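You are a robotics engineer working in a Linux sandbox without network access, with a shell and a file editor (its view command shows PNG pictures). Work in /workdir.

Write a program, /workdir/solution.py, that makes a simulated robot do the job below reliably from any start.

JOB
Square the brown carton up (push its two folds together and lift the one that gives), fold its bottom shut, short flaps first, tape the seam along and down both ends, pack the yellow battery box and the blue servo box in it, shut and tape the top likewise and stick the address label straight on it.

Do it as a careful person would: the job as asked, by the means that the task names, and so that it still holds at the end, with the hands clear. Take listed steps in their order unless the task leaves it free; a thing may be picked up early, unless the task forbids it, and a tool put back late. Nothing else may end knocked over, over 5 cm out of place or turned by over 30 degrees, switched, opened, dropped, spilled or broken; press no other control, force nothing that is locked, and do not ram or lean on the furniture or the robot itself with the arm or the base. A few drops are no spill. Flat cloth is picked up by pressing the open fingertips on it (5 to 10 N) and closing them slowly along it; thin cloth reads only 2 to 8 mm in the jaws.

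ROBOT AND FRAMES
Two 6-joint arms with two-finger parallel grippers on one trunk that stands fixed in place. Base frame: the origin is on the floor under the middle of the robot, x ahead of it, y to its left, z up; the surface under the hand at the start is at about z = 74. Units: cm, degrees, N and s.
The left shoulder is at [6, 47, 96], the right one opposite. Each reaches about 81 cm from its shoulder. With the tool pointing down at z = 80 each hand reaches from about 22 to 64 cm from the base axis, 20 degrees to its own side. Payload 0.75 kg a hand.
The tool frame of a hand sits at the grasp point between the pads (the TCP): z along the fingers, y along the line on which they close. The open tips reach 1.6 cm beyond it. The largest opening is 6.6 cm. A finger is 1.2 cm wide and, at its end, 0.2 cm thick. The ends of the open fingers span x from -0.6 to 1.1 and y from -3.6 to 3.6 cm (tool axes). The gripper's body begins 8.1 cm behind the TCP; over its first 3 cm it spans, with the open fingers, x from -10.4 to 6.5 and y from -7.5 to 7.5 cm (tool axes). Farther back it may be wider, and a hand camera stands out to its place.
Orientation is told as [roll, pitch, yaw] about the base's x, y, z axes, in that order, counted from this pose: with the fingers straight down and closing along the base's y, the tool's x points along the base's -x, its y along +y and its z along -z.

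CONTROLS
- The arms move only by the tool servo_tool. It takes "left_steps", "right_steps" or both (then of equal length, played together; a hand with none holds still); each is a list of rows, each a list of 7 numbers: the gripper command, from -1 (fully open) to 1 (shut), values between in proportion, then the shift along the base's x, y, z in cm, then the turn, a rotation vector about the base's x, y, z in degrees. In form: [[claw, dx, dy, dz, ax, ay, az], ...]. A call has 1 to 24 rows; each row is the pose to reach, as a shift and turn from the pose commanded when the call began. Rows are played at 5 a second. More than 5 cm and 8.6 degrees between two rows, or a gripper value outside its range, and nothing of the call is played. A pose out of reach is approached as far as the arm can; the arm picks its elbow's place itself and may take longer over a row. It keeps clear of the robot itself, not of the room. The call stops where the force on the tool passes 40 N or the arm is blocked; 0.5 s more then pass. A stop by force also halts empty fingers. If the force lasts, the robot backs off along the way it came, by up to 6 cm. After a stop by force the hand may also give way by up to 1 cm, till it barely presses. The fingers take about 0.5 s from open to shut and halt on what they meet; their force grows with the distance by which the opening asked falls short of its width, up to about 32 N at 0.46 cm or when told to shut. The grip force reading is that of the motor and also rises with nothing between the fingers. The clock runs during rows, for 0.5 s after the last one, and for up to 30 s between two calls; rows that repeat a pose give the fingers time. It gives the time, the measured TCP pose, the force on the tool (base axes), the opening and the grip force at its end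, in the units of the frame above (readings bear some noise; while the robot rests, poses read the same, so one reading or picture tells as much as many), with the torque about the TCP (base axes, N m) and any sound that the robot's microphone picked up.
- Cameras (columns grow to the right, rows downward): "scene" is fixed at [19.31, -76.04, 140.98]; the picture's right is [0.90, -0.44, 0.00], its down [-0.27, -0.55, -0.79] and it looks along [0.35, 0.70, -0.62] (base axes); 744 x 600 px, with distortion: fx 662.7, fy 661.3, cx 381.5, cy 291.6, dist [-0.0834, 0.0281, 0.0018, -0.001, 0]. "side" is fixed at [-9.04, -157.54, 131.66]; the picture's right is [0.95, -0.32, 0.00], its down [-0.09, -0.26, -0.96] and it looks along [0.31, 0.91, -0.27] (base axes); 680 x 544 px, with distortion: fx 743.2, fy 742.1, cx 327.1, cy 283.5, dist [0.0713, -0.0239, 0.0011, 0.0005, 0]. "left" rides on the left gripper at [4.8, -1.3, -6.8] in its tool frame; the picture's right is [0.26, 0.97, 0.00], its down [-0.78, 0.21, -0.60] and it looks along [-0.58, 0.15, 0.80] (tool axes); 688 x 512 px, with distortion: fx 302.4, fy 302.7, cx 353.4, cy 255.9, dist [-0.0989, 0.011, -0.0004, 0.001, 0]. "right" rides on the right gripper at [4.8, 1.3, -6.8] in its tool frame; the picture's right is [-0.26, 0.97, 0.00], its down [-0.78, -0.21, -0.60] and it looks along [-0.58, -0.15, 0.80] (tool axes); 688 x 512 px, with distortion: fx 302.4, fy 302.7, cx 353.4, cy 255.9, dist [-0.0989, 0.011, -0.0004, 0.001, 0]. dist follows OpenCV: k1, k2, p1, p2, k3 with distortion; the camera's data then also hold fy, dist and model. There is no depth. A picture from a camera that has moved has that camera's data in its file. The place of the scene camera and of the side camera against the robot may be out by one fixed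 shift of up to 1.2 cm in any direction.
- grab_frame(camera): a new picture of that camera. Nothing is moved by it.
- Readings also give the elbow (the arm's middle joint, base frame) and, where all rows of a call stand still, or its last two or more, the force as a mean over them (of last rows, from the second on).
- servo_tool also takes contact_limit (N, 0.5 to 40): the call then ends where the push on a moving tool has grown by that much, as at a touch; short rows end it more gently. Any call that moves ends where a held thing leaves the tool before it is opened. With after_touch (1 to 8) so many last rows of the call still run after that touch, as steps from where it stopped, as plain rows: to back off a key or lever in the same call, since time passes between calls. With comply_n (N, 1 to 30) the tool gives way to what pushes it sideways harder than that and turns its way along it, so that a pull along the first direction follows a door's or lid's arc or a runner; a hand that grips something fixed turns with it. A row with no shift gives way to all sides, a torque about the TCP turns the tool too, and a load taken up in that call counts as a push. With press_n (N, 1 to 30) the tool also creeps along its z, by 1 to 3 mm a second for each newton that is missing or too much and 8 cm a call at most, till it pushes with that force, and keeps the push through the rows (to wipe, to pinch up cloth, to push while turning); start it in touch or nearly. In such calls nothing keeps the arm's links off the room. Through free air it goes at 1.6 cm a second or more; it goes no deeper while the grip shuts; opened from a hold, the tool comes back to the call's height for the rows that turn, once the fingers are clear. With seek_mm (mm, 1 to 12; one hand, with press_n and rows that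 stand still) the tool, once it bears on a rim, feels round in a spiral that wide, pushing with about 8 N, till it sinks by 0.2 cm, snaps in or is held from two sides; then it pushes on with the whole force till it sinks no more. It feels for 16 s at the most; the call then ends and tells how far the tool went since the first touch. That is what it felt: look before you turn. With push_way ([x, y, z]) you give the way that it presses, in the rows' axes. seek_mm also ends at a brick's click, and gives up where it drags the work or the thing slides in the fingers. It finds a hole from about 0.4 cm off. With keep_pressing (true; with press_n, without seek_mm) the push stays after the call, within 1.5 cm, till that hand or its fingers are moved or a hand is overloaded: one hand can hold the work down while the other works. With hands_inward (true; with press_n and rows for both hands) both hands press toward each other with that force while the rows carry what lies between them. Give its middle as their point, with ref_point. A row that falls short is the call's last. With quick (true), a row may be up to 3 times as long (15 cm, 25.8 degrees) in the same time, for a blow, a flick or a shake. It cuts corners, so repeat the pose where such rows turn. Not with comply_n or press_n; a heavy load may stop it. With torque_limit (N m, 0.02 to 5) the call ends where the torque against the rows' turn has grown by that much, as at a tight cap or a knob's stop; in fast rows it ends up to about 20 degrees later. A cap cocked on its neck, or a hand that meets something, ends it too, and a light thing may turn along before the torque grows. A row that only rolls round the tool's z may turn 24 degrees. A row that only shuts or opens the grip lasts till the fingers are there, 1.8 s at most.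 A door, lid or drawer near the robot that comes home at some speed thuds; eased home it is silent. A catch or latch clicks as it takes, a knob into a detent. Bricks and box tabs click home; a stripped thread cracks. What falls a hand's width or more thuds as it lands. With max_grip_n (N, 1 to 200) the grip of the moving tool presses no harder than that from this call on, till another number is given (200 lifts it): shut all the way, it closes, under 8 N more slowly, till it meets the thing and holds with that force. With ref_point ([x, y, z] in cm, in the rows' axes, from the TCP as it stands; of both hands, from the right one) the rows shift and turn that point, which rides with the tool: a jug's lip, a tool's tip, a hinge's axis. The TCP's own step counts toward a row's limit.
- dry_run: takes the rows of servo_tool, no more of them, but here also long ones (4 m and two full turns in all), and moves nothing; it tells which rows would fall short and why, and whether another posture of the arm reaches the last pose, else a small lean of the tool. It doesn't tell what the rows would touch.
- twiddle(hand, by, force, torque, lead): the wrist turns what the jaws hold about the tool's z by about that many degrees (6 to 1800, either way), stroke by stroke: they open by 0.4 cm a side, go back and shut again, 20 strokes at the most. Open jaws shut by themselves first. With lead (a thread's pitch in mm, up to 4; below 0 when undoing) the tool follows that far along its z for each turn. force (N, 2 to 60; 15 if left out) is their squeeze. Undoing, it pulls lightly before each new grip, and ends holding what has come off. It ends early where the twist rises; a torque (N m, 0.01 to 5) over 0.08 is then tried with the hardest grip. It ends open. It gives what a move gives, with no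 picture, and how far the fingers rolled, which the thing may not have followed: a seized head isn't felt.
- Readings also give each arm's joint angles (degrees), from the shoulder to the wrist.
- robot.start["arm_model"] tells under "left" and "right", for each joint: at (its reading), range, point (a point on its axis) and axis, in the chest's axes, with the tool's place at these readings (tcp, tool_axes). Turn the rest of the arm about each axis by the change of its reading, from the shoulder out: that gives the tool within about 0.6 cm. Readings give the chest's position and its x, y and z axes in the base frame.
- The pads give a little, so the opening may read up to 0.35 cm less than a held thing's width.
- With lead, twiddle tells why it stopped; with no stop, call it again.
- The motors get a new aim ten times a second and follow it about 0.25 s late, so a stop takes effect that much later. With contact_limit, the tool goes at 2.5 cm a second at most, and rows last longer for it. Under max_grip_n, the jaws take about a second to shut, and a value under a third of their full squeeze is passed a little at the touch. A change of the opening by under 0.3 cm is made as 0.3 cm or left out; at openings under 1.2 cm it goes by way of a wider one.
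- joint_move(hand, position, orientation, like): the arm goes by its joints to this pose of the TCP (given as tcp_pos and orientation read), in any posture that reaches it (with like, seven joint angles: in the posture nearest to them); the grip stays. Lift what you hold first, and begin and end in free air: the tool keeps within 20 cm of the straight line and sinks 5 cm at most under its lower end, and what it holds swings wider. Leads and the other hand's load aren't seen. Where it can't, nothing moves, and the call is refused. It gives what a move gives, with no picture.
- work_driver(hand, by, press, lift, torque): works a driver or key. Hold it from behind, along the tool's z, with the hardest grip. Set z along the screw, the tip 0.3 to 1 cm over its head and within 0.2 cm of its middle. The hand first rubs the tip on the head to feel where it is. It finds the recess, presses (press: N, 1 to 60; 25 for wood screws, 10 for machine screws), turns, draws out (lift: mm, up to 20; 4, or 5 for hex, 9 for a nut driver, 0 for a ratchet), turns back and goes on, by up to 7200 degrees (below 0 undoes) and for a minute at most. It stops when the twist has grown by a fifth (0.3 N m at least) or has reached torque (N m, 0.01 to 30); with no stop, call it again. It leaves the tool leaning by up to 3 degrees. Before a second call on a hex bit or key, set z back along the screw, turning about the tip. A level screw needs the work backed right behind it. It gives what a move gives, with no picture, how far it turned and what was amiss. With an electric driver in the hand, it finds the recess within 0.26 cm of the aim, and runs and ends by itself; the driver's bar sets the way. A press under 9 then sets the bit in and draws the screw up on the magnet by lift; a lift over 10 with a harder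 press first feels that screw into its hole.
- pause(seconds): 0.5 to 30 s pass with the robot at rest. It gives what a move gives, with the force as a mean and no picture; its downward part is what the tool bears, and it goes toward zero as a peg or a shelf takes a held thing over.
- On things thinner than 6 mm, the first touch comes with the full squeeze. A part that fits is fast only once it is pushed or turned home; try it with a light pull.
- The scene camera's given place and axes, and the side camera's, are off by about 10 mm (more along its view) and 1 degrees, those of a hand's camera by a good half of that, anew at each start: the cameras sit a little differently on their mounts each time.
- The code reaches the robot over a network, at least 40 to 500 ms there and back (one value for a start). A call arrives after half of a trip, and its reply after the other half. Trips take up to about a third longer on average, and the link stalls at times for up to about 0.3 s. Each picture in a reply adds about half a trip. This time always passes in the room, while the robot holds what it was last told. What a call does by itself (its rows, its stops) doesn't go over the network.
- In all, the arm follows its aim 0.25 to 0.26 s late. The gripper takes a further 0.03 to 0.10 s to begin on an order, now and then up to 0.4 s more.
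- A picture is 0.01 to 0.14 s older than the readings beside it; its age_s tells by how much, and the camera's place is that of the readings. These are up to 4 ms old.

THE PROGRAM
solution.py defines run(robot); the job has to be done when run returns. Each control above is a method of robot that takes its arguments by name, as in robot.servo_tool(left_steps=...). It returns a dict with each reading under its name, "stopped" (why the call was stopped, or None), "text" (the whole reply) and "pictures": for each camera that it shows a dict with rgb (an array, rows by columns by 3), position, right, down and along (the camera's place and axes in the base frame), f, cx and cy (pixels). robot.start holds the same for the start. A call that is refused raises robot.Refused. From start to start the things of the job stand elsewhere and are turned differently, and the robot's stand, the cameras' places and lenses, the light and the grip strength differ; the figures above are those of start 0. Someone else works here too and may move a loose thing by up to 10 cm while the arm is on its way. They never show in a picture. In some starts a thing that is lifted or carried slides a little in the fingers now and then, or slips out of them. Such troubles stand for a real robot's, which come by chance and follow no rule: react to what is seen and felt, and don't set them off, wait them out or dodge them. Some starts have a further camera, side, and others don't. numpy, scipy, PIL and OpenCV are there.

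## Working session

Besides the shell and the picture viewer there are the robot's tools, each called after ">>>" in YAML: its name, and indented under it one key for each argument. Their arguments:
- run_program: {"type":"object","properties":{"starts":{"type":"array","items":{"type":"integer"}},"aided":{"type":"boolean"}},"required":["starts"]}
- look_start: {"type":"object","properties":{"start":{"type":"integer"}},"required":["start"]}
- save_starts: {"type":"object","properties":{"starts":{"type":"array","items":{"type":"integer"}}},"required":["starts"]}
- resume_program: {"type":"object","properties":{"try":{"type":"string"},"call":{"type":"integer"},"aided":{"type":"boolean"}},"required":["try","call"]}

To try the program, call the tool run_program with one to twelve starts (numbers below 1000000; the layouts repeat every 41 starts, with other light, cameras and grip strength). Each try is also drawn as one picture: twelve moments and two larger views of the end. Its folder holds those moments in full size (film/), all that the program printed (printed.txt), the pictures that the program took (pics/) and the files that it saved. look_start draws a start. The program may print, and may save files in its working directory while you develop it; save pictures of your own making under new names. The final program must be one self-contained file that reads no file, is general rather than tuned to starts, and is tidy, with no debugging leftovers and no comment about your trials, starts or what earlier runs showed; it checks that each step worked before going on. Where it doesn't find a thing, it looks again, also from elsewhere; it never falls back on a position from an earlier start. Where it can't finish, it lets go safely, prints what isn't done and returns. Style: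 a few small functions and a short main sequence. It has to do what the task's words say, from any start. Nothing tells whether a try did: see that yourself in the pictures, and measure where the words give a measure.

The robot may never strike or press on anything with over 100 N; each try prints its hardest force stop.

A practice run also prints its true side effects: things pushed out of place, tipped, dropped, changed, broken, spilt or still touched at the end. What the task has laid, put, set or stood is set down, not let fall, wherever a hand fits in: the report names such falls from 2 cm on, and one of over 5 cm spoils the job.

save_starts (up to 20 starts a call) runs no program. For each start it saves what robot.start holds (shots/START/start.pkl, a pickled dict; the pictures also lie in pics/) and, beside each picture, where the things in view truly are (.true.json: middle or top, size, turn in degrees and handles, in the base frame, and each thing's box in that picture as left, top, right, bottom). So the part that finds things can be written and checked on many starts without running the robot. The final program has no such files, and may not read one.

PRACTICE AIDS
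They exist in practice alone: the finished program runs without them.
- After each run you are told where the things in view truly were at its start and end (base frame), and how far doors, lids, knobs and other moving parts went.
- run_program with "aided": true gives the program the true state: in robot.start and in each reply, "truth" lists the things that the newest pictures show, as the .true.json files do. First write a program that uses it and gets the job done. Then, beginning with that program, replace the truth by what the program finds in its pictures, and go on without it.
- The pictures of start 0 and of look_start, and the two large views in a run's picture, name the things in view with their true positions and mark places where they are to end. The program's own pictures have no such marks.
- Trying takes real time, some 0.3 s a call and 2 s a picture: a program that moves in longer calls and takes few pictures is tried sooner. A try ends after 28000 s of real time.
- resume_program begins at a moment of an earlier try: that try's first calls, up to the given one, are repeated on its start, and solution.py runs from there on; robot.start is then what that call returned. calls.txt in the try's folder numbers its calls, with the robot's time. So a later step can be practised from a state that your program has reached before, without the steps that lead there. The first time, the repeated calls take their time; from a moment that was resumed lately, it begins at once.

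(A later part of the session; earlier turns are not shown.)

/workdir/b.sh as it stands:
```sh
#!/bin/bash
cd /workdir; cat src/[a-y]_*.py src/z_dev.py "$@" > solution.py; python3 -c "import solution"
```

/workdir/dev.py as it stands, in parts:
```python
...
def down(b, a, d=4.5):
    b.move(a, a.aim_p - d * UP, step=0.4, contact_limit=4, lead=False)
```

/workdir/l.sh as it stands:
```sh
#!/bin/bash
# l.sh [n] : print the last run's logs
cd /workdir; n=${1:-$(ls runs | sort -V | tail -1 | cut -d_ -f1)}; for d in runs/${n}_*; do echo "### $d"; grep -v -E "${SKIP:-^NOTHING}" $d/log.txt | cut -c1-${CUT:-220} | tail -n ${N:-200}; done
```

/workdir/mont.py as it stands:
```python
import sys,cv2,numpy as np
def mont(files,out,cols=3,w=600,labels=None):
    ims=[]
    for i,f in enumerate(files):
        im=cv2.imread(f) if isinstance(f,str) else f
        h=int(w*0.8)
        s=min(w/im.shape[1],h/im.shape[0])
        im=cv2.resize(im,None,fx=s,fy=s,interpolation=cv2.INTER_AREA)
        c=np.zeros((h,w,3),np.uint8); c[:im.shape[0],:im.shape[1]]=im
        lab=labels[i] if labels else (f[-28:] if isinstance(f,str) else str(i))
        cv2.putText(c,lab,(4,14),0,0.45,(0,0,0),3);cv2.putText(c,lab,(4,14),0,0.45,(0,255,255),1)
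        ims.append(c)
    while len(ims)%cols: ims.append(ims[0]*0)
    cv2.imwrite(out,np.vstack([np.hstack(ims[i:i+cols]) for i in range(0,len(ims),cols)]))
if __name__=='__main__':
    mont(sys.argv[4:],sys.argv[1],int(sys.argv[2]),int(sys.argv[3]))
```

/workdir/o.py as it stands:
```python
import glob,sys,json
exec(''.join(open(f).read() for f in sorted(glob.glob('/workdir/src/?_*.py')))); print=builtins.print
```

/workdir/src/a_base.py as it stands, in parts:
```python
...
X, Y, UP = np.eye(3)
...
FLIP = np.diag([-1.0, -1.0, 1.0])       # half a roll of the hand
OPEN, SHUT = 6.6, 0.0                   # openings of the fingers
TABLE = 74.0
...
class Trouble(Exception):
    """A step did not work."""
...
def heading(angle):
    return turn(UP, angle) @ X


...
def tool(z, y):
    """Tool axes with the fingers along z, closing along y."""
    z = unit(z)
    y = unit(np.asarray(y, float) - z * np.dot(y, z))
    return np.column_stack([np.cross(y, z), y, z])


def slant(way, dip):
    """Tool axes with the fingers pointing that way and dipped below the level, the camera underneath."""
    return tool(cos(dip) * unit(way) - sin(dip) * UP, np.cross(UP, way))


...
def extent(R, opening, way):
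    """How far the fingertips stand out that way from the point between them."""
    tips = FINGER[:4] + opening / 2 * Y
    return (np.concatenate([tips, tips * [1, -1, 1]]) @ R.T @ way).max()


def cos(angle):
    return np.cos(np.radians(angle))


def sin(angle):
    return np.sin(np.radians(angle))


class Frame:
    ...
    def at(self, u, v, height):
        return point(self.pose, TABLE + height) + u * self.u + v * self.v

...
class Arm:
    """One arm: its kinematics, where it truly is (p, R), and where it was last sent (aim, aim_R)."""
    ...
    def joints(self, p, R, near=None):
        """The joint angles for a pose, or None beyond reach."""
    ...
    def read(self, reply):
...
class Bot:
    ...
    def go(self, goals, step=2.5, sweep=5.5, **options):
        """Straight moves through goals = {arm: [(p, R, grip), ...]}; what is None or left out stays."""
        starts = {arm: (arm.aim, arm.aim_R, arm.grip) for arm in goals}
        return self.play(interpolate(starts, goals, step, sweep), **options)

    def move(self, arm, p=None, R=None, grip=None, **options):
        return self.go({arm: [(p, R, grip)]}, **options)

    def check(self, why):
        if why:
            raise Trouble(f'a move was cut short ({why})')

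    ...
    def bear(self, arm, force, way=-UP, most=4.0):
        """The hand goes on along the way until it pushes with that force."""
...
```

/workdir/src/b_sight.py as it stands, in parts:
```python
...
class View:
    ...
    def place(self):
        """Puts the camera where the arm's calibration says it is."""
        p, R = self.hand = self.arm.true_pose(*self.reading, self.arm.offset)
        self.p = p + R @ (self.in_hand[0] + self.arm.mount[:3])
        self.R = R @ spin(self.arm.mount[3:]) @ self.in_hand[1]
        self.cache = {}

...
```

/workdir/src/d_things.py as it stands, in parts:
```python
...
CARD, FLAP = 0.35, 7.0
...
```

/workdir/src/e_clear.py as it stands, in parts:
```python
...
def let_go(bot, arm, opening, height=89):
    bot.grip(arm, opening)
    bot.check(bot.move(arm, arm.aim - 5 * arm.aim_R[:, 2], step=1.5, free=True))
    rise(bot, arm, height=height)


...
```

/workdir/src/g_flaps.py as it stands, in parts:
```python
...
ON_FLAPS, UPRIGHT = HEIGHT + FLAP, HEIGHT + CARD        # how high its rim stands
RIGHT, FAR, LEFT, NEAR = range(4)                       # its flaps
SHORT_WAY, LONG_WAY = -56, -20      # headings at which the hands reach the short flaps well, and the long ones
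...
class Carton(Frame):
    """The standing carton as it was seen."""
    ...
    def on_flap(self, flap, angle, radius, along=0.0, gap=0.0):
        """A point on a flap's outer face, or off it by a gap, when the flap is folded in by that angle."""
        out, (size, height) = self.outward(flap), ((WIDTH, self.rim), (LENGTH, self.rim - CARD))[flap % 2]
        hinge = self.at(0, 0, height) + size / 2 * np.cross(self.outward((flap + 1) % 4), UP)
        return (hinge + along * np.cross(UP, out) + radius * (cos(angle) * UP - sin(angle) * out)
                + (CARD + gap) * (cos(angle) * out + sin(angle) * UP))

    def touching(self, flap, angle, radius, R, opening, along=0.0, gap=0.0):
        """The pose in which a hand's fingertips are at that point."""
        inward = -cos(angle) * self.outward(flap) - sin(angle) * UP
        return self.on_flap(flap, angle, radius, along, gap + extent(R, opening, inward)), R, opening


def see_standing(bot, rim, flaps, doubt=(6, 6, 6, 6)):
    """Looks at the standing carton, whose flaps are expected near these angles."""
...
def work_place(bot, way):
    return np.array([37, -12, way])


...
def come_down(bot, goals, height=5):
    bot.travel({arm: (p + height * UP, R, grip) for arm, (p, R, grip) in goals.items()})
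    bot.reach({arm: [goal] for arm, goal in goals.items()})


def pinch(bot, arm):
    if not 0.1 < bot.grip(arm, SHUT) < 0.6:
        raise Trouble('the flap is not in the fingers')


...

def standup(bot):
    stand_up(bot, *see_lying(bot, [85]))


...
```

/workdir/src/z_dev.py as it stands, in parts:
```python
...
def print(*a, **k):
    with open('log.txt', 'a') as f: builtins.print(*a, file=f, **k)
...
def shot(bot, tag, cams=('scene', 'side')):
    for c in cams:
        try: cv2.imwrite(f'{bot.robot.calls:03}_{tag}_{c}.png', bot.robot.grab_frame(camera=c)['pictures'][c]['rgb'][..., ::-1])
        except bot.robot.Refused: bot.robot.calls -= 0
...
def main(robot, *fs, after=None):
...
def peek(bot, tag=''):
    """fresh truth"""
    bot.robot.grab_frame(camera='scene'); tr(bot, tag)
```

```bash
cd /workdir; python3 mont.py v/a.png 3 560 runs/062_start13/b_right.png runs/062_start13/c_side.png runs/065_start13/a_left.png runs/065_start13/b_side.png runs/065_start13/d_side.png runs/065_start13/e_left.png
```

```text
(no output)
```

View /workdir/v/a.png

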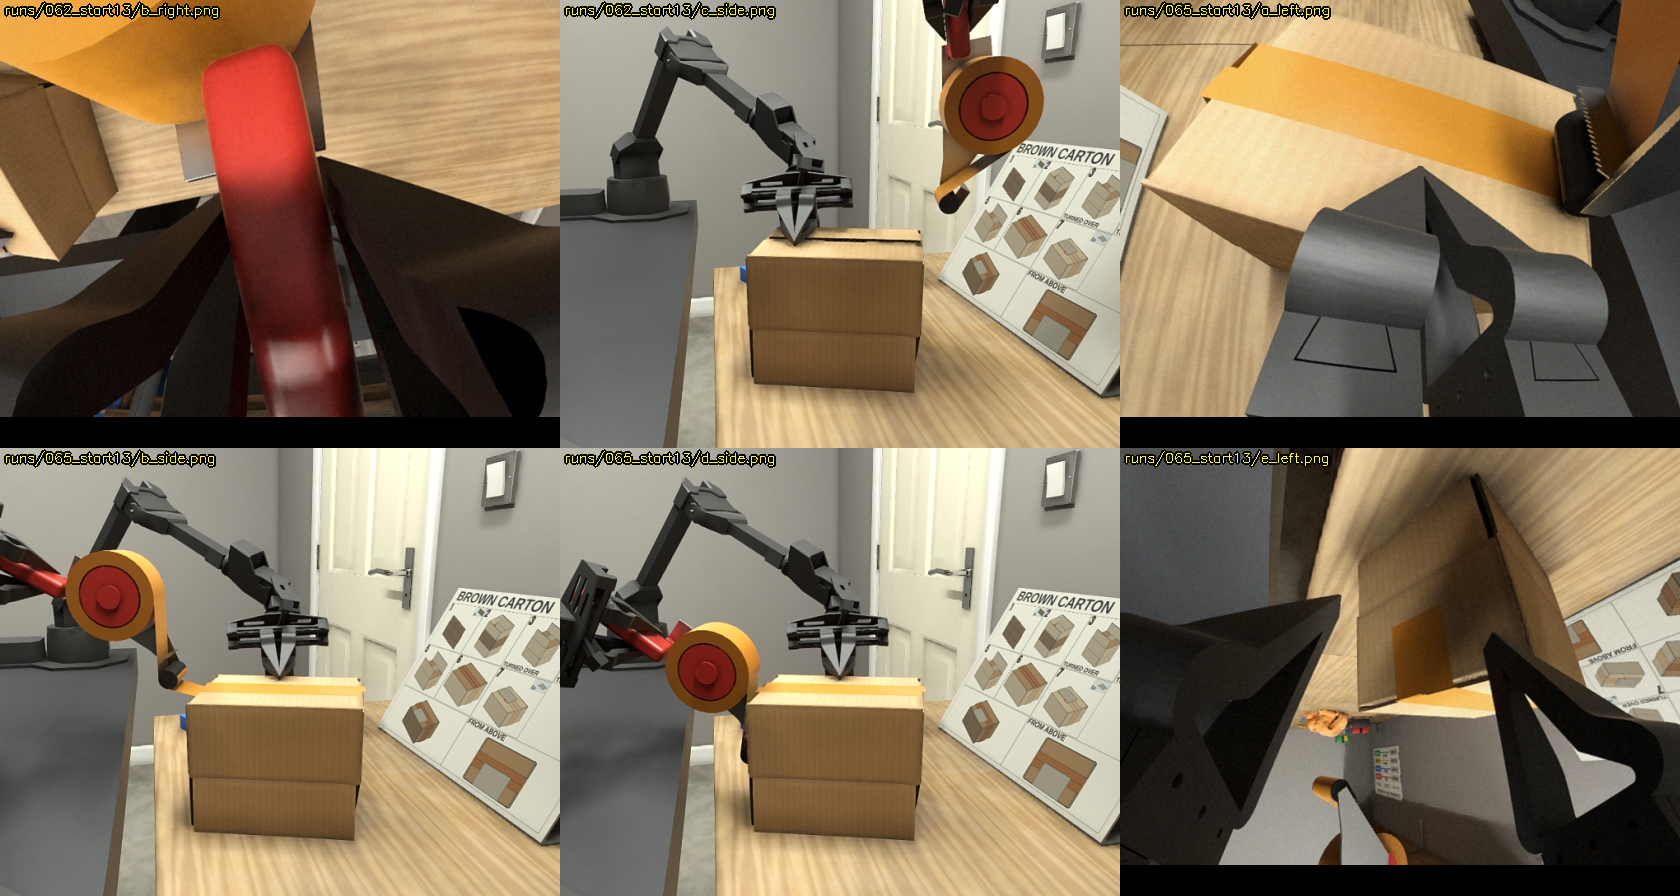

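```bash
cd /workdir; python3 - <<'E'
s=open('src/g_flaps.py').read()
i=s.index('def standup(bot):')
s=s[:i]+'''def on_long_flap(carton, angle, opening=SHUT):
    """The pose in which the right hand has the right flap between its fingers, at that angle."""
    R = tool(-cos(angle) * UP - sin(angle) * carton.v, carton.v)
    return carton.on_flap(RIGHT, angle, 3.9, gap=-CARD / 2), R, opening


def take_long_flap(bot, carton):
    come_down(bot, {bot.R: on_long_flap(carton, min(carton.flaps[RIGHT], 0), OPEN)}, 6)
    pinch(bot, bot.R)


def place_carton(bot, carton, way):
    """Moves the standing carton by its right flap till it is at the work place, turned that way."""
    goal = work_place(bot, way)
    for _ in range(4):
        if np.all(np.abs(carton.pose - goal) < (1.5, 1.5, 5)):
            return carton
        take_long_flap(bot, carton)
        stops = [on_long_flap(Carton(np.r_[pose, carton.corner, carton.flaps], carton.rim), -4)
                 for pose in np.linspace(carton.pose, goal, 5)]
        bot.check(bot.go({bot.R: [(p + 0.3 * UP, R) for p, R, _ in stops] + stops[-1:]}, step=1, sweep=3))
        peek(bot, 'turned')  #DEV
        let_go(bot, bot.R, 4, height=TABLE + carton.rim + FLAP + 3)
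        bot.places['carton'] = goal
        carton = see_standing(bot, carton.rim, carton.flaps)
    raise Trouble('the carton does not follow')


def holding_down(carton, u, v, gap=0.0):
    """The pose in which the left fingertips are on the shut carton at this place."""
    R = slant(heading(carton.pose[2] - 80), 28) @ FLIP
    return carton.at(u, v, carton.rim + CARD + gap + extent(R, SHUT, -UP)), R, SHUT


def fold_long_flaps(bot, carton):
    """Each hand folds a long flap while the other steadies the carton. The left one stays, and holds both down."""
    L, R = bot.arms
    left, right = holding_down(carton, 0, 0)[1], slant(carton.v, 50)
    take_long_flap(bot, carton)
    bot.check(bot.move(R, *on_long_flap(carton, -10), step=0.5))
    bot.bear(R, 10)
    peek(bot, 'R holds')  #DEV
    angles = np.linspace(carton.flaps[LEFT], 85, 11)
    come_down(bot, {L: carton.touching(LEFT, angles[0], 4.2, left, SHUT, 4.5, 2.5)}, 3)
    peek(bot, 'L ready')  #DEV
    bot.check(bot.go({L: [carton.touching(LEFT, a, 3.7, left, SHUT, 4.5) for a in angles]}, step=0.7))
    peek(bot, 'L folded')  #DEV
    bot.bear(L, 16)
    peek(bot, 'L bears')  #DEV
    let_go(bot, R, 4)
    peek(bot, 'R off')  #DEV
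    bot.check(bot.move(R, R.aim - 6 * carton.v + 2 * UP, free=True))
    come_down(bot, {R: carton.touching(RIGHT, -10, 5, right, OPEN, -4.5, 2.5)}, 3)
    peek(bot, 'R ready')  #DEV
    bot.check(bot.go({R: [carton.touching(RIGHT, a, 4.7, right, OPEN, -4.5) for a in np.linspace(-10, 85, 11)]},
                     step=0.7))
    peek(bot, 'R folded')  #DEV
    bot.bear(R, 16)
    peek(bot, 'R bears')  #DEV
    bot.check(bot.go({L: [holding_down(carton, -4.5, v, 0.8) for v in (3.3, -1.8)]}, step=0.7))
    peek(bot, 'L across')  #DEV
    bot.bear(L, 22)
    bot.check(bot.go({R: [(R.aim + 3 * UP - 2 * carton.v,), (R.aim + 10 * UP - 10 * carton.v,)]}, free=True))
    peek(bot, 'L holds')  #DEV


'''+s[i:]+'''

def turned(bot):
    bot.carton = place_carton(bot, see_standing(bot, ON_FLAPS, (0, 100, -15, 100)), LONG_WAY)


def longs(bot):
    fold_long_flaps(bot, bot.carton)
    shot(bot, 'shut', ('scene', 'side', 'left'))
'''
open('src/g_flaps.py','w').write(s)
E
cat > e.py <<'E'
def run(robot):
    main(robot, take_stock, park_gun, park_boxes, bring_carton, start_carton, squeeze, squeeze2, standup, shorts, shorts2, turned, longs)
E
./b.sh e.py; cat > /tmp/k.py <<'E'
exec(open('/workdir/o.py').read())
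L,R=Arm('left'),Arm('right')
for rim in (ON_FLAPS,UPRIGHT):
  for psi in (-56,-20):
    c=Carton(np.array([37,-12,psi,90,0,100,-15,100.]),rim)
    print(rim,psi,'pinch',R.joints(*on_long_flap(c,-10)[:2]))
  left, right = holding_down(c, 0, 0)[1], slant(c.v, 50)
  for a in (-15,40,85):
    print(' L',a,L.joints(*c.touching(LEFT,a,3.7,left,SHUT,4.5)[:2]),' R',R.joints(*c.touching(RIGHT,a,4.7,right,OPEN,-4.5)[:2]))
  print(' hold',L.joints(*holding_down(c,-4.5,-1.8)[:2]),L.joints(*holding_down(c,0,5.3)[:2]))
E
python3 /tmp/k.py
```

```text
16.1 -56 pinch [ 53.13   3.02 107.39  -3.76  60.18 110.73]
16.1 -20 pinch [ 41.72   4.04 106.09   5.39  61.15  59.47]
 L -15 [42.27 28.38 93.95 79.05 49.5  69.97]  R [ 38.34 -14.05 135.37  42.35  30.05 -63.56]
 L 40 [46.88 31.22 89.13 79.   46.01 73.6 ]  R [ 43.4   -5.89 127.92  39.88  26.67 -57.73]
 L 85 [48.65 34.45 87.67 81.39 44.22 71.51]  R [ 45.04   0.05 126.73  45.7   22.27 -63.1 ]
 hold [53.87 39.33 79.17 79.27 40.38 77.94] [44.29 40.2  77.52 75.83 48.8  76.43]
9.45 -56 pinch [ 53.13   8.68 114.07  -4.4   47.88 111.82]
9.45 -20 pinch [ 41.72   9.61 112.75   6.26  48.99  57.96]
 L -15 [42.27 35.93 95.71 87.11 48.37 57.71]  R [ 38.34  -4.14 141.43  70.8   20.93 -94.84]
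 L 40 [46.88 38.49 90.86 87.81 44.97 61.06]  R [ 43.4    3.16 133.27  68.82  17.98 -88.82]
 L 85 [48.65 42.04 88.56 90.21 43.6  59.3 ]  R [  45.04    9.77  130.81   82.36   15.88 -101.68]
 hold [53.87 46.54 79.97 88.8  39.54 65.53] [44.29 47.33 78.33 82.85 47.33 65.93]
```

>>> resume_program:
  try: "090_start38"
  call: 375
  aided: true

```text
start 38: the program ran to its end; ended at 910 s after 75 calls; force stops 0; side effects: parcel back is still touched; parcel left bottom is still touched; parcel back bottom is still touched; parcel front bottom is still touched; picture: runs/091_start38/film.png
truly, at the start (base frame, cm): brown carton middle [39.0, 0.8, 74.2], turned -100.0 degrees; yellow battery box middle [49.6, 15.2, 75.7], turned -89.0 degrees; brown carton inside top [35.1, 1.5, 81.3], turned -100.0 degrees; blue servo box middle [59.3, -1.3, 75.4], turned 58.0 degrees; address label middle [58.0, 18.0, 81.5], turned -90.0 degrees; brown carton back wall middle [36.6, -13.0, 75.1], turned to 178.0 degrees (shut 90.0, open 0.0); brown carton back bottom flap middle [28.6, -11.6, 75.1], turned to 0.0 degrees (shut 90.0, open 0.0); brown carton right wall middle [36.0, -16.0, 74.4], turned to 2.0 degrees (shut 90.0, open 0.0); brown carton right bottom flap middle [28.4, -14.6, 74.4], turned to -0.0 degrees (shut 90.0, open 0.0); brown carton back top flap middle [44.6, -14.4, 75.1], turned to 0.0 degrees (shut 90.0, open 0.0); brown carton right top flap middle [43.7, -17.3, 74.4], turned to -0.0 degrees (shut 90.0, open 0.0); brown carton front bottom flap middle [31.0, 2.2, 74.2], turned to 0.0 degrees (shut 90.0, open 0.0); brown carton left wall middle [39.5, 3.7, 74.8], turned to 2.0 degrees (shut 90.0, open 0.0); brown carton left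 bottom flap middle [31.9, 5.1, 74.8], turned to 0.0 degrees (shut 90.0, open 0.0); brown carton front top flap middle [47.0, -0.6, 74.2], turned to 0.0 degrees (shut 90.0, open 0.0); brown carton left top flap middle [47.2, 2.4, 74.8], turned to 0.0 degrees (shut 90.0, open 0.0)
truly, at the end (base frame, cm): brown carton middle [32.8, -26.6, 85.3], turned -14.0 degrees; yellow battery box middle [46.9, -43.2, 75.7], turned 179.0 degrees; brown carton inside top [34.5, -19.7, 89.4], turned -14.0 degrees; address label middle [58.0, 18.0, 81.5], turned -90.0 degrees; brown carton back bottom flap middle [35.5, -14.1, 93.4], turned to 23.1 degrees (shut 90.0, open 0.0); brown carton back wall middle [35.8, -12.5, 85.6], turned to 88.5 degrees (shut 90.0, open 0.0); brown carton left bottom flap middle [26.9, -17.7, 87.1], turned to 134.3 degrees (shut 90.0, open 0.0); brown carton left wall middle [24.4, -17.2, 85.4], turned to 91.5 degrees (shut 90.0, open 0.0); brown carton front bottom flap middle [33.6, -23.3, 90.5], turned to 80.8 degrees (shut 90.0, open 0.0); brown carton right bottom flap middle [40.8, -21.3, 89.2], turned to 97.0 degrees (shut 90.0, open 0.0); brown carton back top flap middle [36.0, -12.0, 77.5], turned to -5.6 degrees (shut 90.0, open 0.0); brown carton left top flap middle [24.5, -17.0, 77.7], turned to -0.0 degrees (shut 90.0, open 0.0); brown carton right wall middle [44.2, -21.9, 85.4], turned to 91.5 degrees (shut 90.0, open 0.0); brown carton front top flap middle [33.1, -25.3, 77.4], turned to 18.5 degrees (shut 90.0, open 0.0); brown carton right top flap middle [44.2, -21.8, 77.7], turned to 1.2 degrees (shut 90.0, open 0.0); label feeder middle [60.6, 18.0, 77.7], turned -90.0 degrees
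truly, parts that move: brown carton back wall turns from 90 (shut) to 0 (open) degrees: 178 at the start, 88.3 to 178 on the way, 88.5 at the end; brown carton back bottom flap turns from 90 (shut) to 0 (open) degrees: 0 at the start, -11.6 to 47.2 on the way, 23.1 at the end; brown carton right wall turns from 90 (shut) to 0 (open) degrees: 2 at the start, 2 to 91.7 on the way, 91.5 at the end; brown carton right bottom flap turns from 90 (shut) to 0 (open) degrees: -0 at the start, -0.4 to 170.7 on the way, 97 at the end; brown carton back top flap turns from 90 (shut) to 0 (open) degrees: 0 at the start, -5.6 to 2 on the way, -5.6 at the end; brown carton right top flap turns from 90 (shut) to 0 (open) degrees: -0 at the start, -0 to 3.1 on the way, 1.2 at the end; brown carton front bottom flap turns from 90 (shut) to 0 (open) degrees: 0 at the start, -4.6 to 91.3 on the way, 80.8 at the end; brown carton left wall turns from 90 (shut) to 0 (open) degrees: 2 at the start, 2 to 91.7 on the way, 91.5 at the end
```

```bash
cd /workdir; ./l.sh; python3 mont.py v/a.png 3 560 runs/091_start38/*shut*.png
```

```text
### runs/091_start38
from /workdir/runs/090_start38/03_ck_shorts2_T802.8.pk 802.8 0.0
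== turned
   standing [ 36.89 -11.8  -53.3   87.23  -0.65 111.9  -15.94 110.75] 0.89
[378] seen bbf=-12 lbf=110 lw=87 rbf=110 C(31.1 -15.8 85.6) -54 t90
[384] turned R(3.9 -6.3 20.0) lag(0.1 -0.1 -0.0) F(-3 2 10) bbf=-12 fbf=-3 lbf=105 lw=87 rbf=105 C(34.4 -18.3 85.7) -21 t90
   standing [ 37.05 -11.67 -20.13  86.93   0.   107.84 -13.32 104.67] 0.83
[390] seen bbf=-12 fbf=-1 lbf=105 lw=87 rbf=105 C(34.4 -18.3 85.6) -21 t90
CKPT turned call 391 time 834.1
== longs
[398] R holds R(-0.4 -7.7 19.6) lag(0.1 -0.2 -0.5) F(-2 1 13) bbf=-12 fbf=-4 lbf=105 lw=87 rbf=105 C(34.6 -17.6 85.6) -21 t84
[402] L ready L(-4.1 11.5 19.4) lag(0.0 -0.0 -0.1) F(2 0 2) R(-0.4 -7.6 19.6) lag(0.0 -0.2 -0.4) F(-2 1 13) bbf=-12 fbf=-5 ftf=-1 lbf=104 lw=87 rbf=105 C(34.6 -17.6 85.6) -21 t84
[404] L folded L(-2.5 5.1 17.9) lag(-1.6 -1.7 -0.7) F(-13 22 10) R(0.1 -8.6 19.2) lag(-0.5 0.8 -0.1) F(1 -13 12) bbf=29 ftf=19 lbf=104 lw=87 rbf=104 rtf=1 C(34.5 -19.4 85.2) -21 t87
[412] L bears L(-2.5 4.7 17.4) lag(-1.6 -1.4 -2.0) F(-4 15 16) R(0.2 -8.6 19.2) lag(-0.6 0.8 -0.1) F(1 -10 11) bbf=47 fbf=-2 ftf=20 lbf=104 lw=87 rbf=104 rtf=2 C(34.6 -19.4 85.2) -21 t88
[416] R off L(-4.0 3.4 15.4) lag(-0.1 -0.0 0.1) F(1 0 2) R(-0.4 -8.7 24.2) lag(0.0 0.0 -0.2) F(-4 -6 -2) bbf=20 fbf=2 ftf=8 lbf=103 lw=87 rbf=103 rtf=1 C(33.4 -22.8 87.4) -12 t97
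[423] R ready L(-4.2 3.5 15.0) lag(0.1 -0.1 0.5) F(-1 1 1) R(-4.9 -11.2 20.4) lag(-0.0 0.0 -0.0) F(2 0 -2) bbf=20 fbf=61 ftf=15 lbf=102 lw=87 rbf=101 rtf=1 C(32.2 -25.9 84.8) -16 t75
[425] R folded L(-4.2 3.6 14.9) lag(0.0 -0.2 0.6) F(-1 2 2) R(-5.0 -2.3 17.5) lag(0.1 -0.1 -0.0) F(-1 -5 5) bbf=20 btf=2 fbf=78 ftf=8 lbf=99 lw=89 rbf=97 rtf=1 C(34.7 -22.0 85.6) -9 t90
[434] R bears L(-4.2 3.5 14.7) lag(0.1 -0.1 0.7) F(-2 2 1) R(-5.0 -1.9 15.6) lag(0.1 -0.5 -1.0) F(-1 -2 17) bbf=20 btf=1 fbf=91 ftf=9 lbf=118 lw=88 rbf=100 rtf=1 C(34.6 -22.1 85.6) -9 t90
[436] L across L(-4.2 -1.5 17.7) lag(-0.3 -0.3 0.1) F(-9 9 3) R(-5.0 -2.3 14.4) lag(0.1 -0.1 0.2) F(1 -1 5) bbf=25 btf=-2 fbf=82 ftf=14 lbf=132 lw=92 rbf=97 rtf=1 C(33.2 -25.7 85.5) -14 t89
FAILED Trouble('the hand meets nothing to press on') ['1389, in longs', '1367, in fold_long_flaps', '314, in bear']
[446]  L(-4.0 -2.2 17.6) lag(-0.5 0.4 -3.8) F(-6 10 21) R(-4.9 -2.5 14.2) lag(0.0 0.1 0.4) F(2 -7 6) bbf=23 btf=-6 fbf=81 ftf=18 lbf=134 lw=92 rbf=97 rtf=1 C(33.0 -26.4 85.3) -14 t89[ WARN:0@0.008] global loadsave.cpp:275 findDecoder imread_('runs/091_start38/*shut*.png'): can't open/read file: check file path/integrity
Traceback (most recent call last):
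  File "/workdir/mont.py", line 16, in <module>
    mont(sys.argv[4:],sys.argv[1],int(sys.argv[2]),int(sys.argv[3]))
    ~~~~^^^^^^^^^^^^^^^^^^^^^^^^^^^^^^^^^^^^^^^^^^^^^^^^^^^^^^^^^^^^
  File "/workdir/mont.py", line 7, in mont
    s=min(w/im.shape[1],h/im.shape[0])
            ^^^^^^^^
AttributeError: 'NoneType' object has no attribute 'shape'
```

View /workdir/v/a.png

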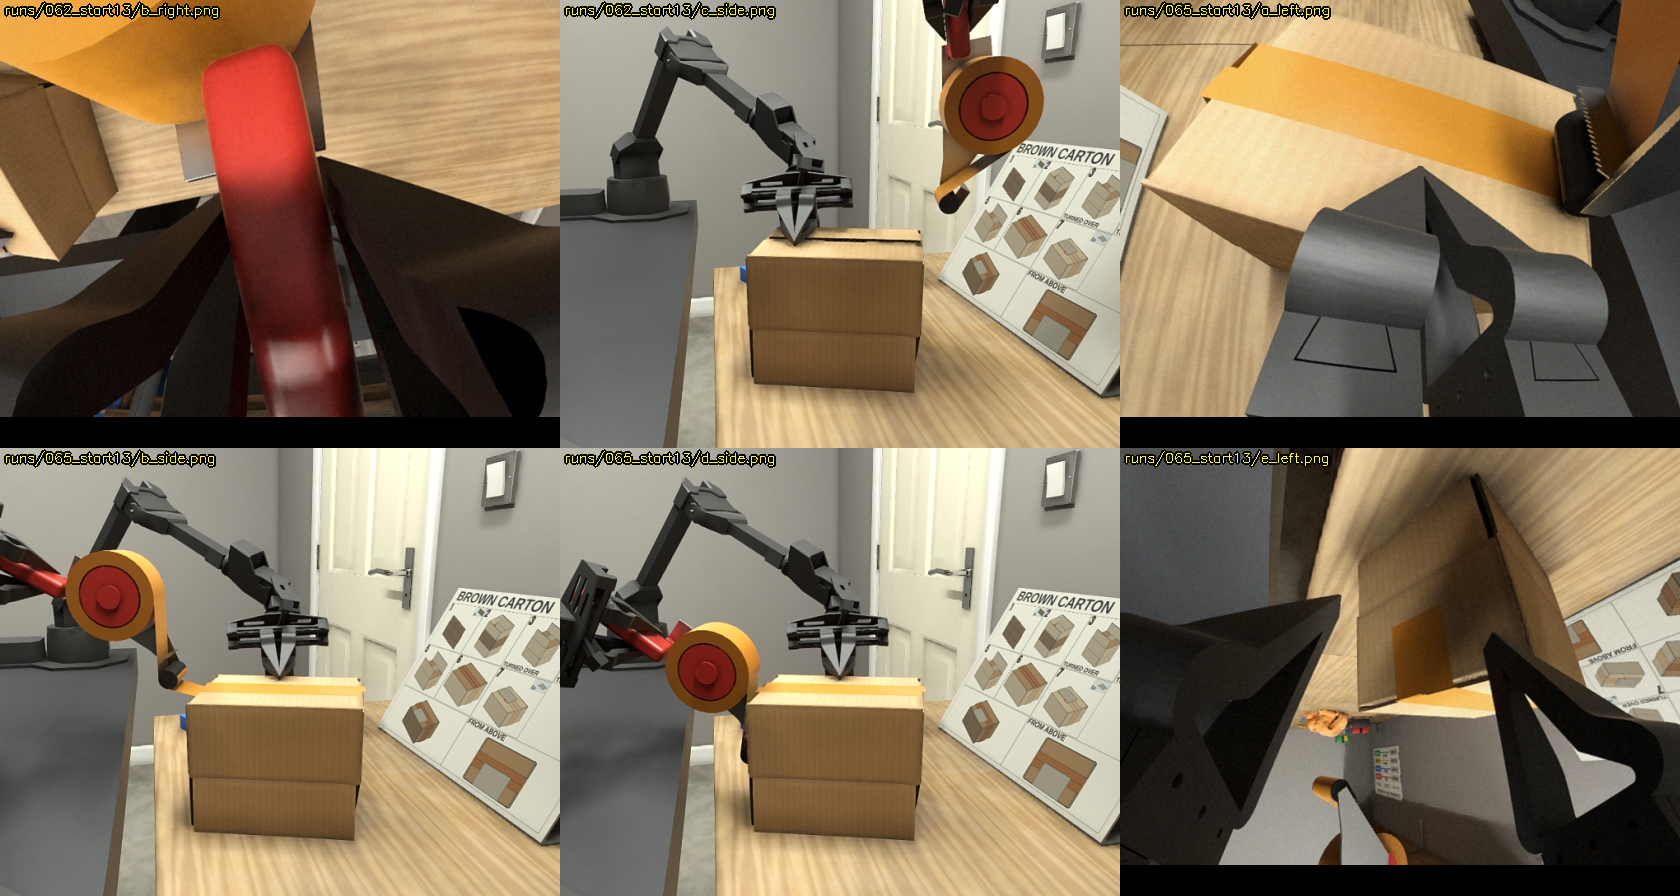

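```bash
cd /workdir; python3 - <<'E'
s=open('src/g_flaps.py').read()
s=s.replace('''    bot.check(bot.move(R, *on_long_flap(carton, -10), step=0.5))
    bot.bear(R, 10)
''','''    bot.check(bot.move(R, R.aim + 0.3 * (carton.v - UP), step=0.5))
''')
s=s.replace("angles[0], 4.2, left, SHUT, 4.5, 2.5)","angles[0], 5.5, left, SHUT, 4.5, 2.5)")
s=s.replace('''    bot.check(bot.go({L: [carton.touching(LEFT, a, 3.7, left, SHUT, 4.5) for a in angles]}, step=0.7))
    peek(bot, 'L folded')  #DEV
''','''    for part in np.array_split(angles, 4):  #DEV
        bot.check(bot.go({L: [carton.touching(LEFT, a, 5.5, left, SHUT, 4.5, -0.5) for a in part]}, step=0.7))
        peek(bot, f'L {part[-1]:.0f}')  #DEV
''')
s=s.replace('''    bot.check(bot.go({R: [carton.touching(RIGHT, a, 4.7, right, OPEN, -4.5) for a in np.linspace(-10, 85, 11)]},
                     step=0.7))
    peek(bot, 'R folded')  #DEV
''','''    for part in np.array_split(np.linspace(-10, 85, 11), 4):  #DEV
        bot.check(bot.go({R: [carton.touching(RIGHT, a, 5.3, right, OPEN, -4.5, -0.5) for a in part]}, step=0.7))
        peek(bot, f'R {part[-1]:.0f}')  #DEV
''').replace("RIGHT, -10, 5, right","RIGHT, -10, 5.3, right")
open('src/g_flaps.py','w').write(s)
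E
./b.sh e.py
```

```text
(no output)
```

>>> resume_program:
  try: "091_start38"
  call: 391
  aided: true

```text
start 38: the program ran to its end; ended at 909 s after 59 calls; force stops 0; side effects: parcel front bottom is still touched; parcel back bottom is still touched; picture: runs/092_start38/film.png
truly, at the start (base frame, cm): brown carton middle [39.0, 0.8, 74.2], turned -100.0 degrees; yellow battery box middle [49.6, 15.2, 75.7], turned -89.0 degrees; brown carton inside top [35.1, 1.5, 81.3], turned -100.0 degrees; blue servo box middle [59.3, -1.3, 75.4], turned 58.0 degrees; address label middle [58.0, 18.0, 81.5], turned -90.0 degrees; brown carton back wall middle [36.6, -13.0, 75.1], turned to 178.0 degrees (shut 90.0, open 0.0); brown carton back bottom flap middle [28.6, -11.6, 75.1], turned to 0.0 degrees (shut 90.0, open 0.0); brown carton right wall middle [36.0, -16.0, 74.4], turned to 2.0 degrees (shut 90.0, open 0.0); brown carton right bottom flap middle [28.4, -14.6, 74.4], turned to -0.0 degrees (shut 90.0, open 0.0); brown carton back top flap middle [44.6, -14.4, 75.1], turned to 0.0 degrees (shut 90.0, open 0.0); brown carton right top flap middle [43.7, -17.3, 74.4], turned to -0.0 degrees (shut 90.0, open 0.0); brown carton front bottom flap middle [31.0, 2.2, 74.2], turned to 0.0 degrees (shut 90.0, open 0.0); brown carton left wall middle [39.5, 3.7, 74.8], turned to 2.0 degrees (shut 90.0, open 0.0); brown carton left bottom flap middle [31.9, 5.1, 74.8], turned to 0.0 degrees (shut 90.0, open 0.0); brown carton front top flap middle [47.0, -0.6, 74.2], turned to 0.0 degrees (shut 90.0, open 0.0); brown carton left top flap middle [47.2, 2.4, 74.8], turned to 0.0 degrees (shut 90.0, open 0.0)
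truly, at the end (base frame, cm): brown carton middle [35.0, -16.7, 85.6], turned -17.0 degrees; yellow battery box middle [46.9, -43.2, 75.7], turned 179.0 degrees; brown carton inside top [37.1, -9.8, 89.6], turned -17.0 degrees; blue servo box middle [34.3, -43.3, 75.4], turned 180.0 degrees; address label middle [58.0, 18.0, 81.5], turned -90.0 degrees; brown carton left bottom flap middle [31.0, -8.1, 89.1], turned to 101.2 degrees (shut 90.0, open 0.0); brown carton front bottom flap middle [36.1, -13.2, 90.2], turned to 90.6 degrees (shut 90.0, open 0.0); brown carton back bottom flap middle [38.8, -6.5, 90.4], turned to 87.2 degrees (shut 90.0, open 0.0); brown carton left wall middle [27.7, -6.9, 85.6], turned to 87.2 degrees (shut 90.0, open 0.0); brown carton right bottom flap middle [43.9, -11.7, 89.1], turned to 101.5 degrees (shut 90.0, open 0.0); brown carton back wall middle [39.9, -3.1, 85.6], turned to 92.8 degrees (shut 90.0, open 0.0); brown carton left top flap middle [27.7, -6.9, 77.9], turned to 0.0 degrees (shut 90.0, open 0.0); brown carton front top flap middle [35.0, -16.8, 77.5], turned to -2.0 degrees (shut 90.0, open 0.0); brown carton right wall middle [47.2, -12.9, 85.6], turned to 87.2 degrees (shut 90.0, open 0.0); brown carton back top flap middle [39.8, -3.4, 77.5], turned to 4.0 degrees (shut 90.0, open 0.0); brown carton right top flap middle [47.2, -12.9, 77.9], turned to 0.0 degrees (shut 90.0, open 0.0)
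truly, parts that move: brown carton back wall turns from 90 (shut) to 0 (open) degrees: 178 at the start, 92.8 to 178 on the way, 92.8 at the end; brown carton back bottom flap turns from 90 (shut) to 0 (open) degrees: 0 at the start, -11.6 to 90.8 on the way, 87.2 at the end; brown carton right wall turns from 90 (shut) to 0 (open) degrees: 2 at the start, 2 to 87.2 on the way, 87.2 at the end; brown carton right bottom flap turns from 90 (shut) to 0 (open) degrees: -0 at the start, -0 to 109.9 on the way, 101.5 at the end; brown carton back top flap turns from 90 (shut) to 0 (open) degrees: 0 at the start, 0 to 7.8 on the way, 4 at the end; brown carton right top flap turns from 90 (shut) to 0 (open) degrees: -0 at the start, -0 to -0 on the way, 0 at the end; brown carton front bottom flap turns from 90 (shut) to 0 (open) degrees: 0 at the start, -3.2 to 90.6 on the way, 90.6 at the end; brown carton left wall turns from 90 (shut) to 0 (open) degrees: 2 at the start, 2 to 87.2 on the way, 87.2 at the end
```

```bash
cd /workdir; ./l.sh; rm v/a.png; python3 mont.py v/a.png 3 560 $(ls runs/092_start38/*shut*.png runs/092_start38/*fail*.png 2>/dev/null)
```

```text
### runs/092_start38
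from /workdir/runs/091_start38/02_ck_turned_T834.1.pk 834.1 0.0
== longs
[396] R holds R(-0.4 -6.9 19.7) lag(-0.0 -0.0 -0.0) F(-2 -7 2) bbf=-12 lbf=104 lw=87 rbf=104 C(34.6 -17.9 85.6) -20 t90
[400] L ready L(-4.1 11.8 20.6) lag(-0.0 -0.0 0.0) F(2 2 3) R(-0.3 -6.6 19.7) lag(-0.1 -0.3 -0.0) F(-2 -4 4) bbf=-12 lbf=104 lw=87 rbf=104 C(34.7 -17.7 85.6) -20 t90
[402] L 6 L(-3.9 7.1 21.5) lag(-0.2 -0.4 0.1) F(-9 7 2) R(-0.3 -6.6 19.7) lag(-0.1 -0.3 -0.0) F(-1 -3 3) bbf=11 lbf=104 lw=87 rbf=104 C(34.7 -17.7 85.6) -20 t90
[404] L 36 L(-3.7 4.4 20.7) lag(-0.4 -0.6 -0.1) F(-10 11 3) R(-0.3 -6.6 19.7) lag(-0.1 -0.3 -0.0) F(-1 -6 3) bbf=38 lbf=104 lw=87 rbf=103 C(34.7 -17.7 85.6) -20 t90
[406] L 65 L(-3.6 2.7 18.9) lag(-0.5 -0.6 -0.3) F(-8 9 6) R(-0.3 -6.6 19.7) lag(-0.1 -0.3 -0.0) F(-2 -5 6) bbf=64 lbf=104 lw=87 rbf=103 C(34.7 -17.7 85.6) -20 t90
[408] L 85 L(-3.8 1.5 17.8) lag(-0.3 0.0 -0.9) F(-5 4 6) R(-0.3 -6.6 19.7) lag(-0.1 -0.3 -0.0) F(-2 -4 5) bbf=78 lbf=104 lw=87 rbf=103 C(34.7 -17.7 85.6) -20 t90
[418] L bears L(-3.8 1.2 16.4) lag(-0.3 0.4 -2.6) F(-5 3 16) R(-0.3 -6.5 19.7) lag(-0.1 -0.3 -0.0) F(-1 -3 4) bbf=91 btf=2 lbf=103 lw=87 rbf=103 C(34.7 -17.6 85.6) -20 t90
[422] R off L(-3.8 1.1 16.4) lag(-0.3 0.4 -2.6) F(-3 1 17) R(-0.4 -6.9 24.9) lag(0.0 0.0 -0.2) F(-3 -6 -2) bbf=91 btf=2 lbf=103 lw=87 rbf=103 C(34.7 -17.6 85.6) -20 t90
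[427] R ready L(-3.7 1.1 16.4) lag(-0.4 0.4 -2.6) F(-1 1 17) R(-4.9 -11.3 20.8) lag(0.0 0.1 -0.1) F(0 -2 4) bbf=91 btf=2 lbf=103 lw=87 rbf=103 C(34.7 -17.6 85.6) -20 t90
[429] R 9 L(-3.7 1.1 16.4) lag(-0.4 0.4 -2.6) F(-1 -0 16) R(-4.9 -6.4 21.4) lag(0.0 0.0 -0.0) F(-3 -9 -1) bbf=91 btf=3 fbf=4 ftf=-2 lbf=103 lw=87 rbf=103 C(34.8 -17.4 85.6) -20 t90
[431] R 38 L(-3.7 1.1 16.2) lag(-0.4 0.4 -2.5) F(-4 3 19) R(-4.7 -3.8 20.5) lag(-0.2 0.0 -0.2) F(-1 -11 3) bbf=91 btf=8 fbf=29 ftf=-3 lbf=103 lw=87 rbf=103 C(35.0 -16.9 85.6) -20 t90
[433] R 66 L(-3.7 1.2 16.2) lag(-0.4 0.4 -2.5) F(-3 2 18) R(-4.7 -2.0 19.0) lag(-0.2 -0.2 -0.6) F(-2 -10 6) bbf=91 btf=8 fbf=58 ftf=-3 lbf=103 lw=87 rbf=103 C(35.0 -16.9 85.6) -20 t90
[435] R 85 L(-3.7 1.1 16.2) lag(-0.4 0.4 -2.5) F(-1 1 16) R(-4.7 -1.5 17.8) lag(-0.2 -0.3 -0.8) F(2 -2 12) bbf=91 btf=8 fbf=78 ftf=-3 lbf=103 lw=87 rbf=103 C(35.0 -16.9 85.6) -20 t90
[438] R bears L(-3.7 1.2 16.2) lag(-0.4 0.4 -2.5) F(-4 5 17) R(-4.7 -1.4 17.8) lag(-0.2 -0.3 -1.2) F(-0 -7 16) bbf=91 btf=8 fbf=78 ftf=-3 lbf=103 lw=87 rbf=103 C(35.0 -16.9 85.6) -20 t90
[440] L across L(-4.4 -1.7 17.9) lag(-0.1 -0.1 -0.1) F(-8 6 3) R(-4.9 -1.4 17.1) lag(0.1 -0.4 -0.6) F(-1 -2 8) bbf=74 btf=4 fbf=89 ftf=-2 lbf=101 lw=87 rbf=102 C(35.1 -16.4 85.6) -17 t90
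FAILED Trouble('the hand meets nothing to press on') ['1389, in longs', '1367, in fold_long_flaps', '314, in bear']
[446]  L(-4.2 -2.2 16.4) lag(-0.3 0.4 -2.5) F(0 1 15) R(-4.9 -1.5 17.0) lag(0.0 -0.3 -0.4) F(-1 -1 8) bbf=87 btf=4 fbf=91 ftf=-2 lbf=101 lw=87 rbf=102 C(35.1 -16.5 85.6) -17 t90
```

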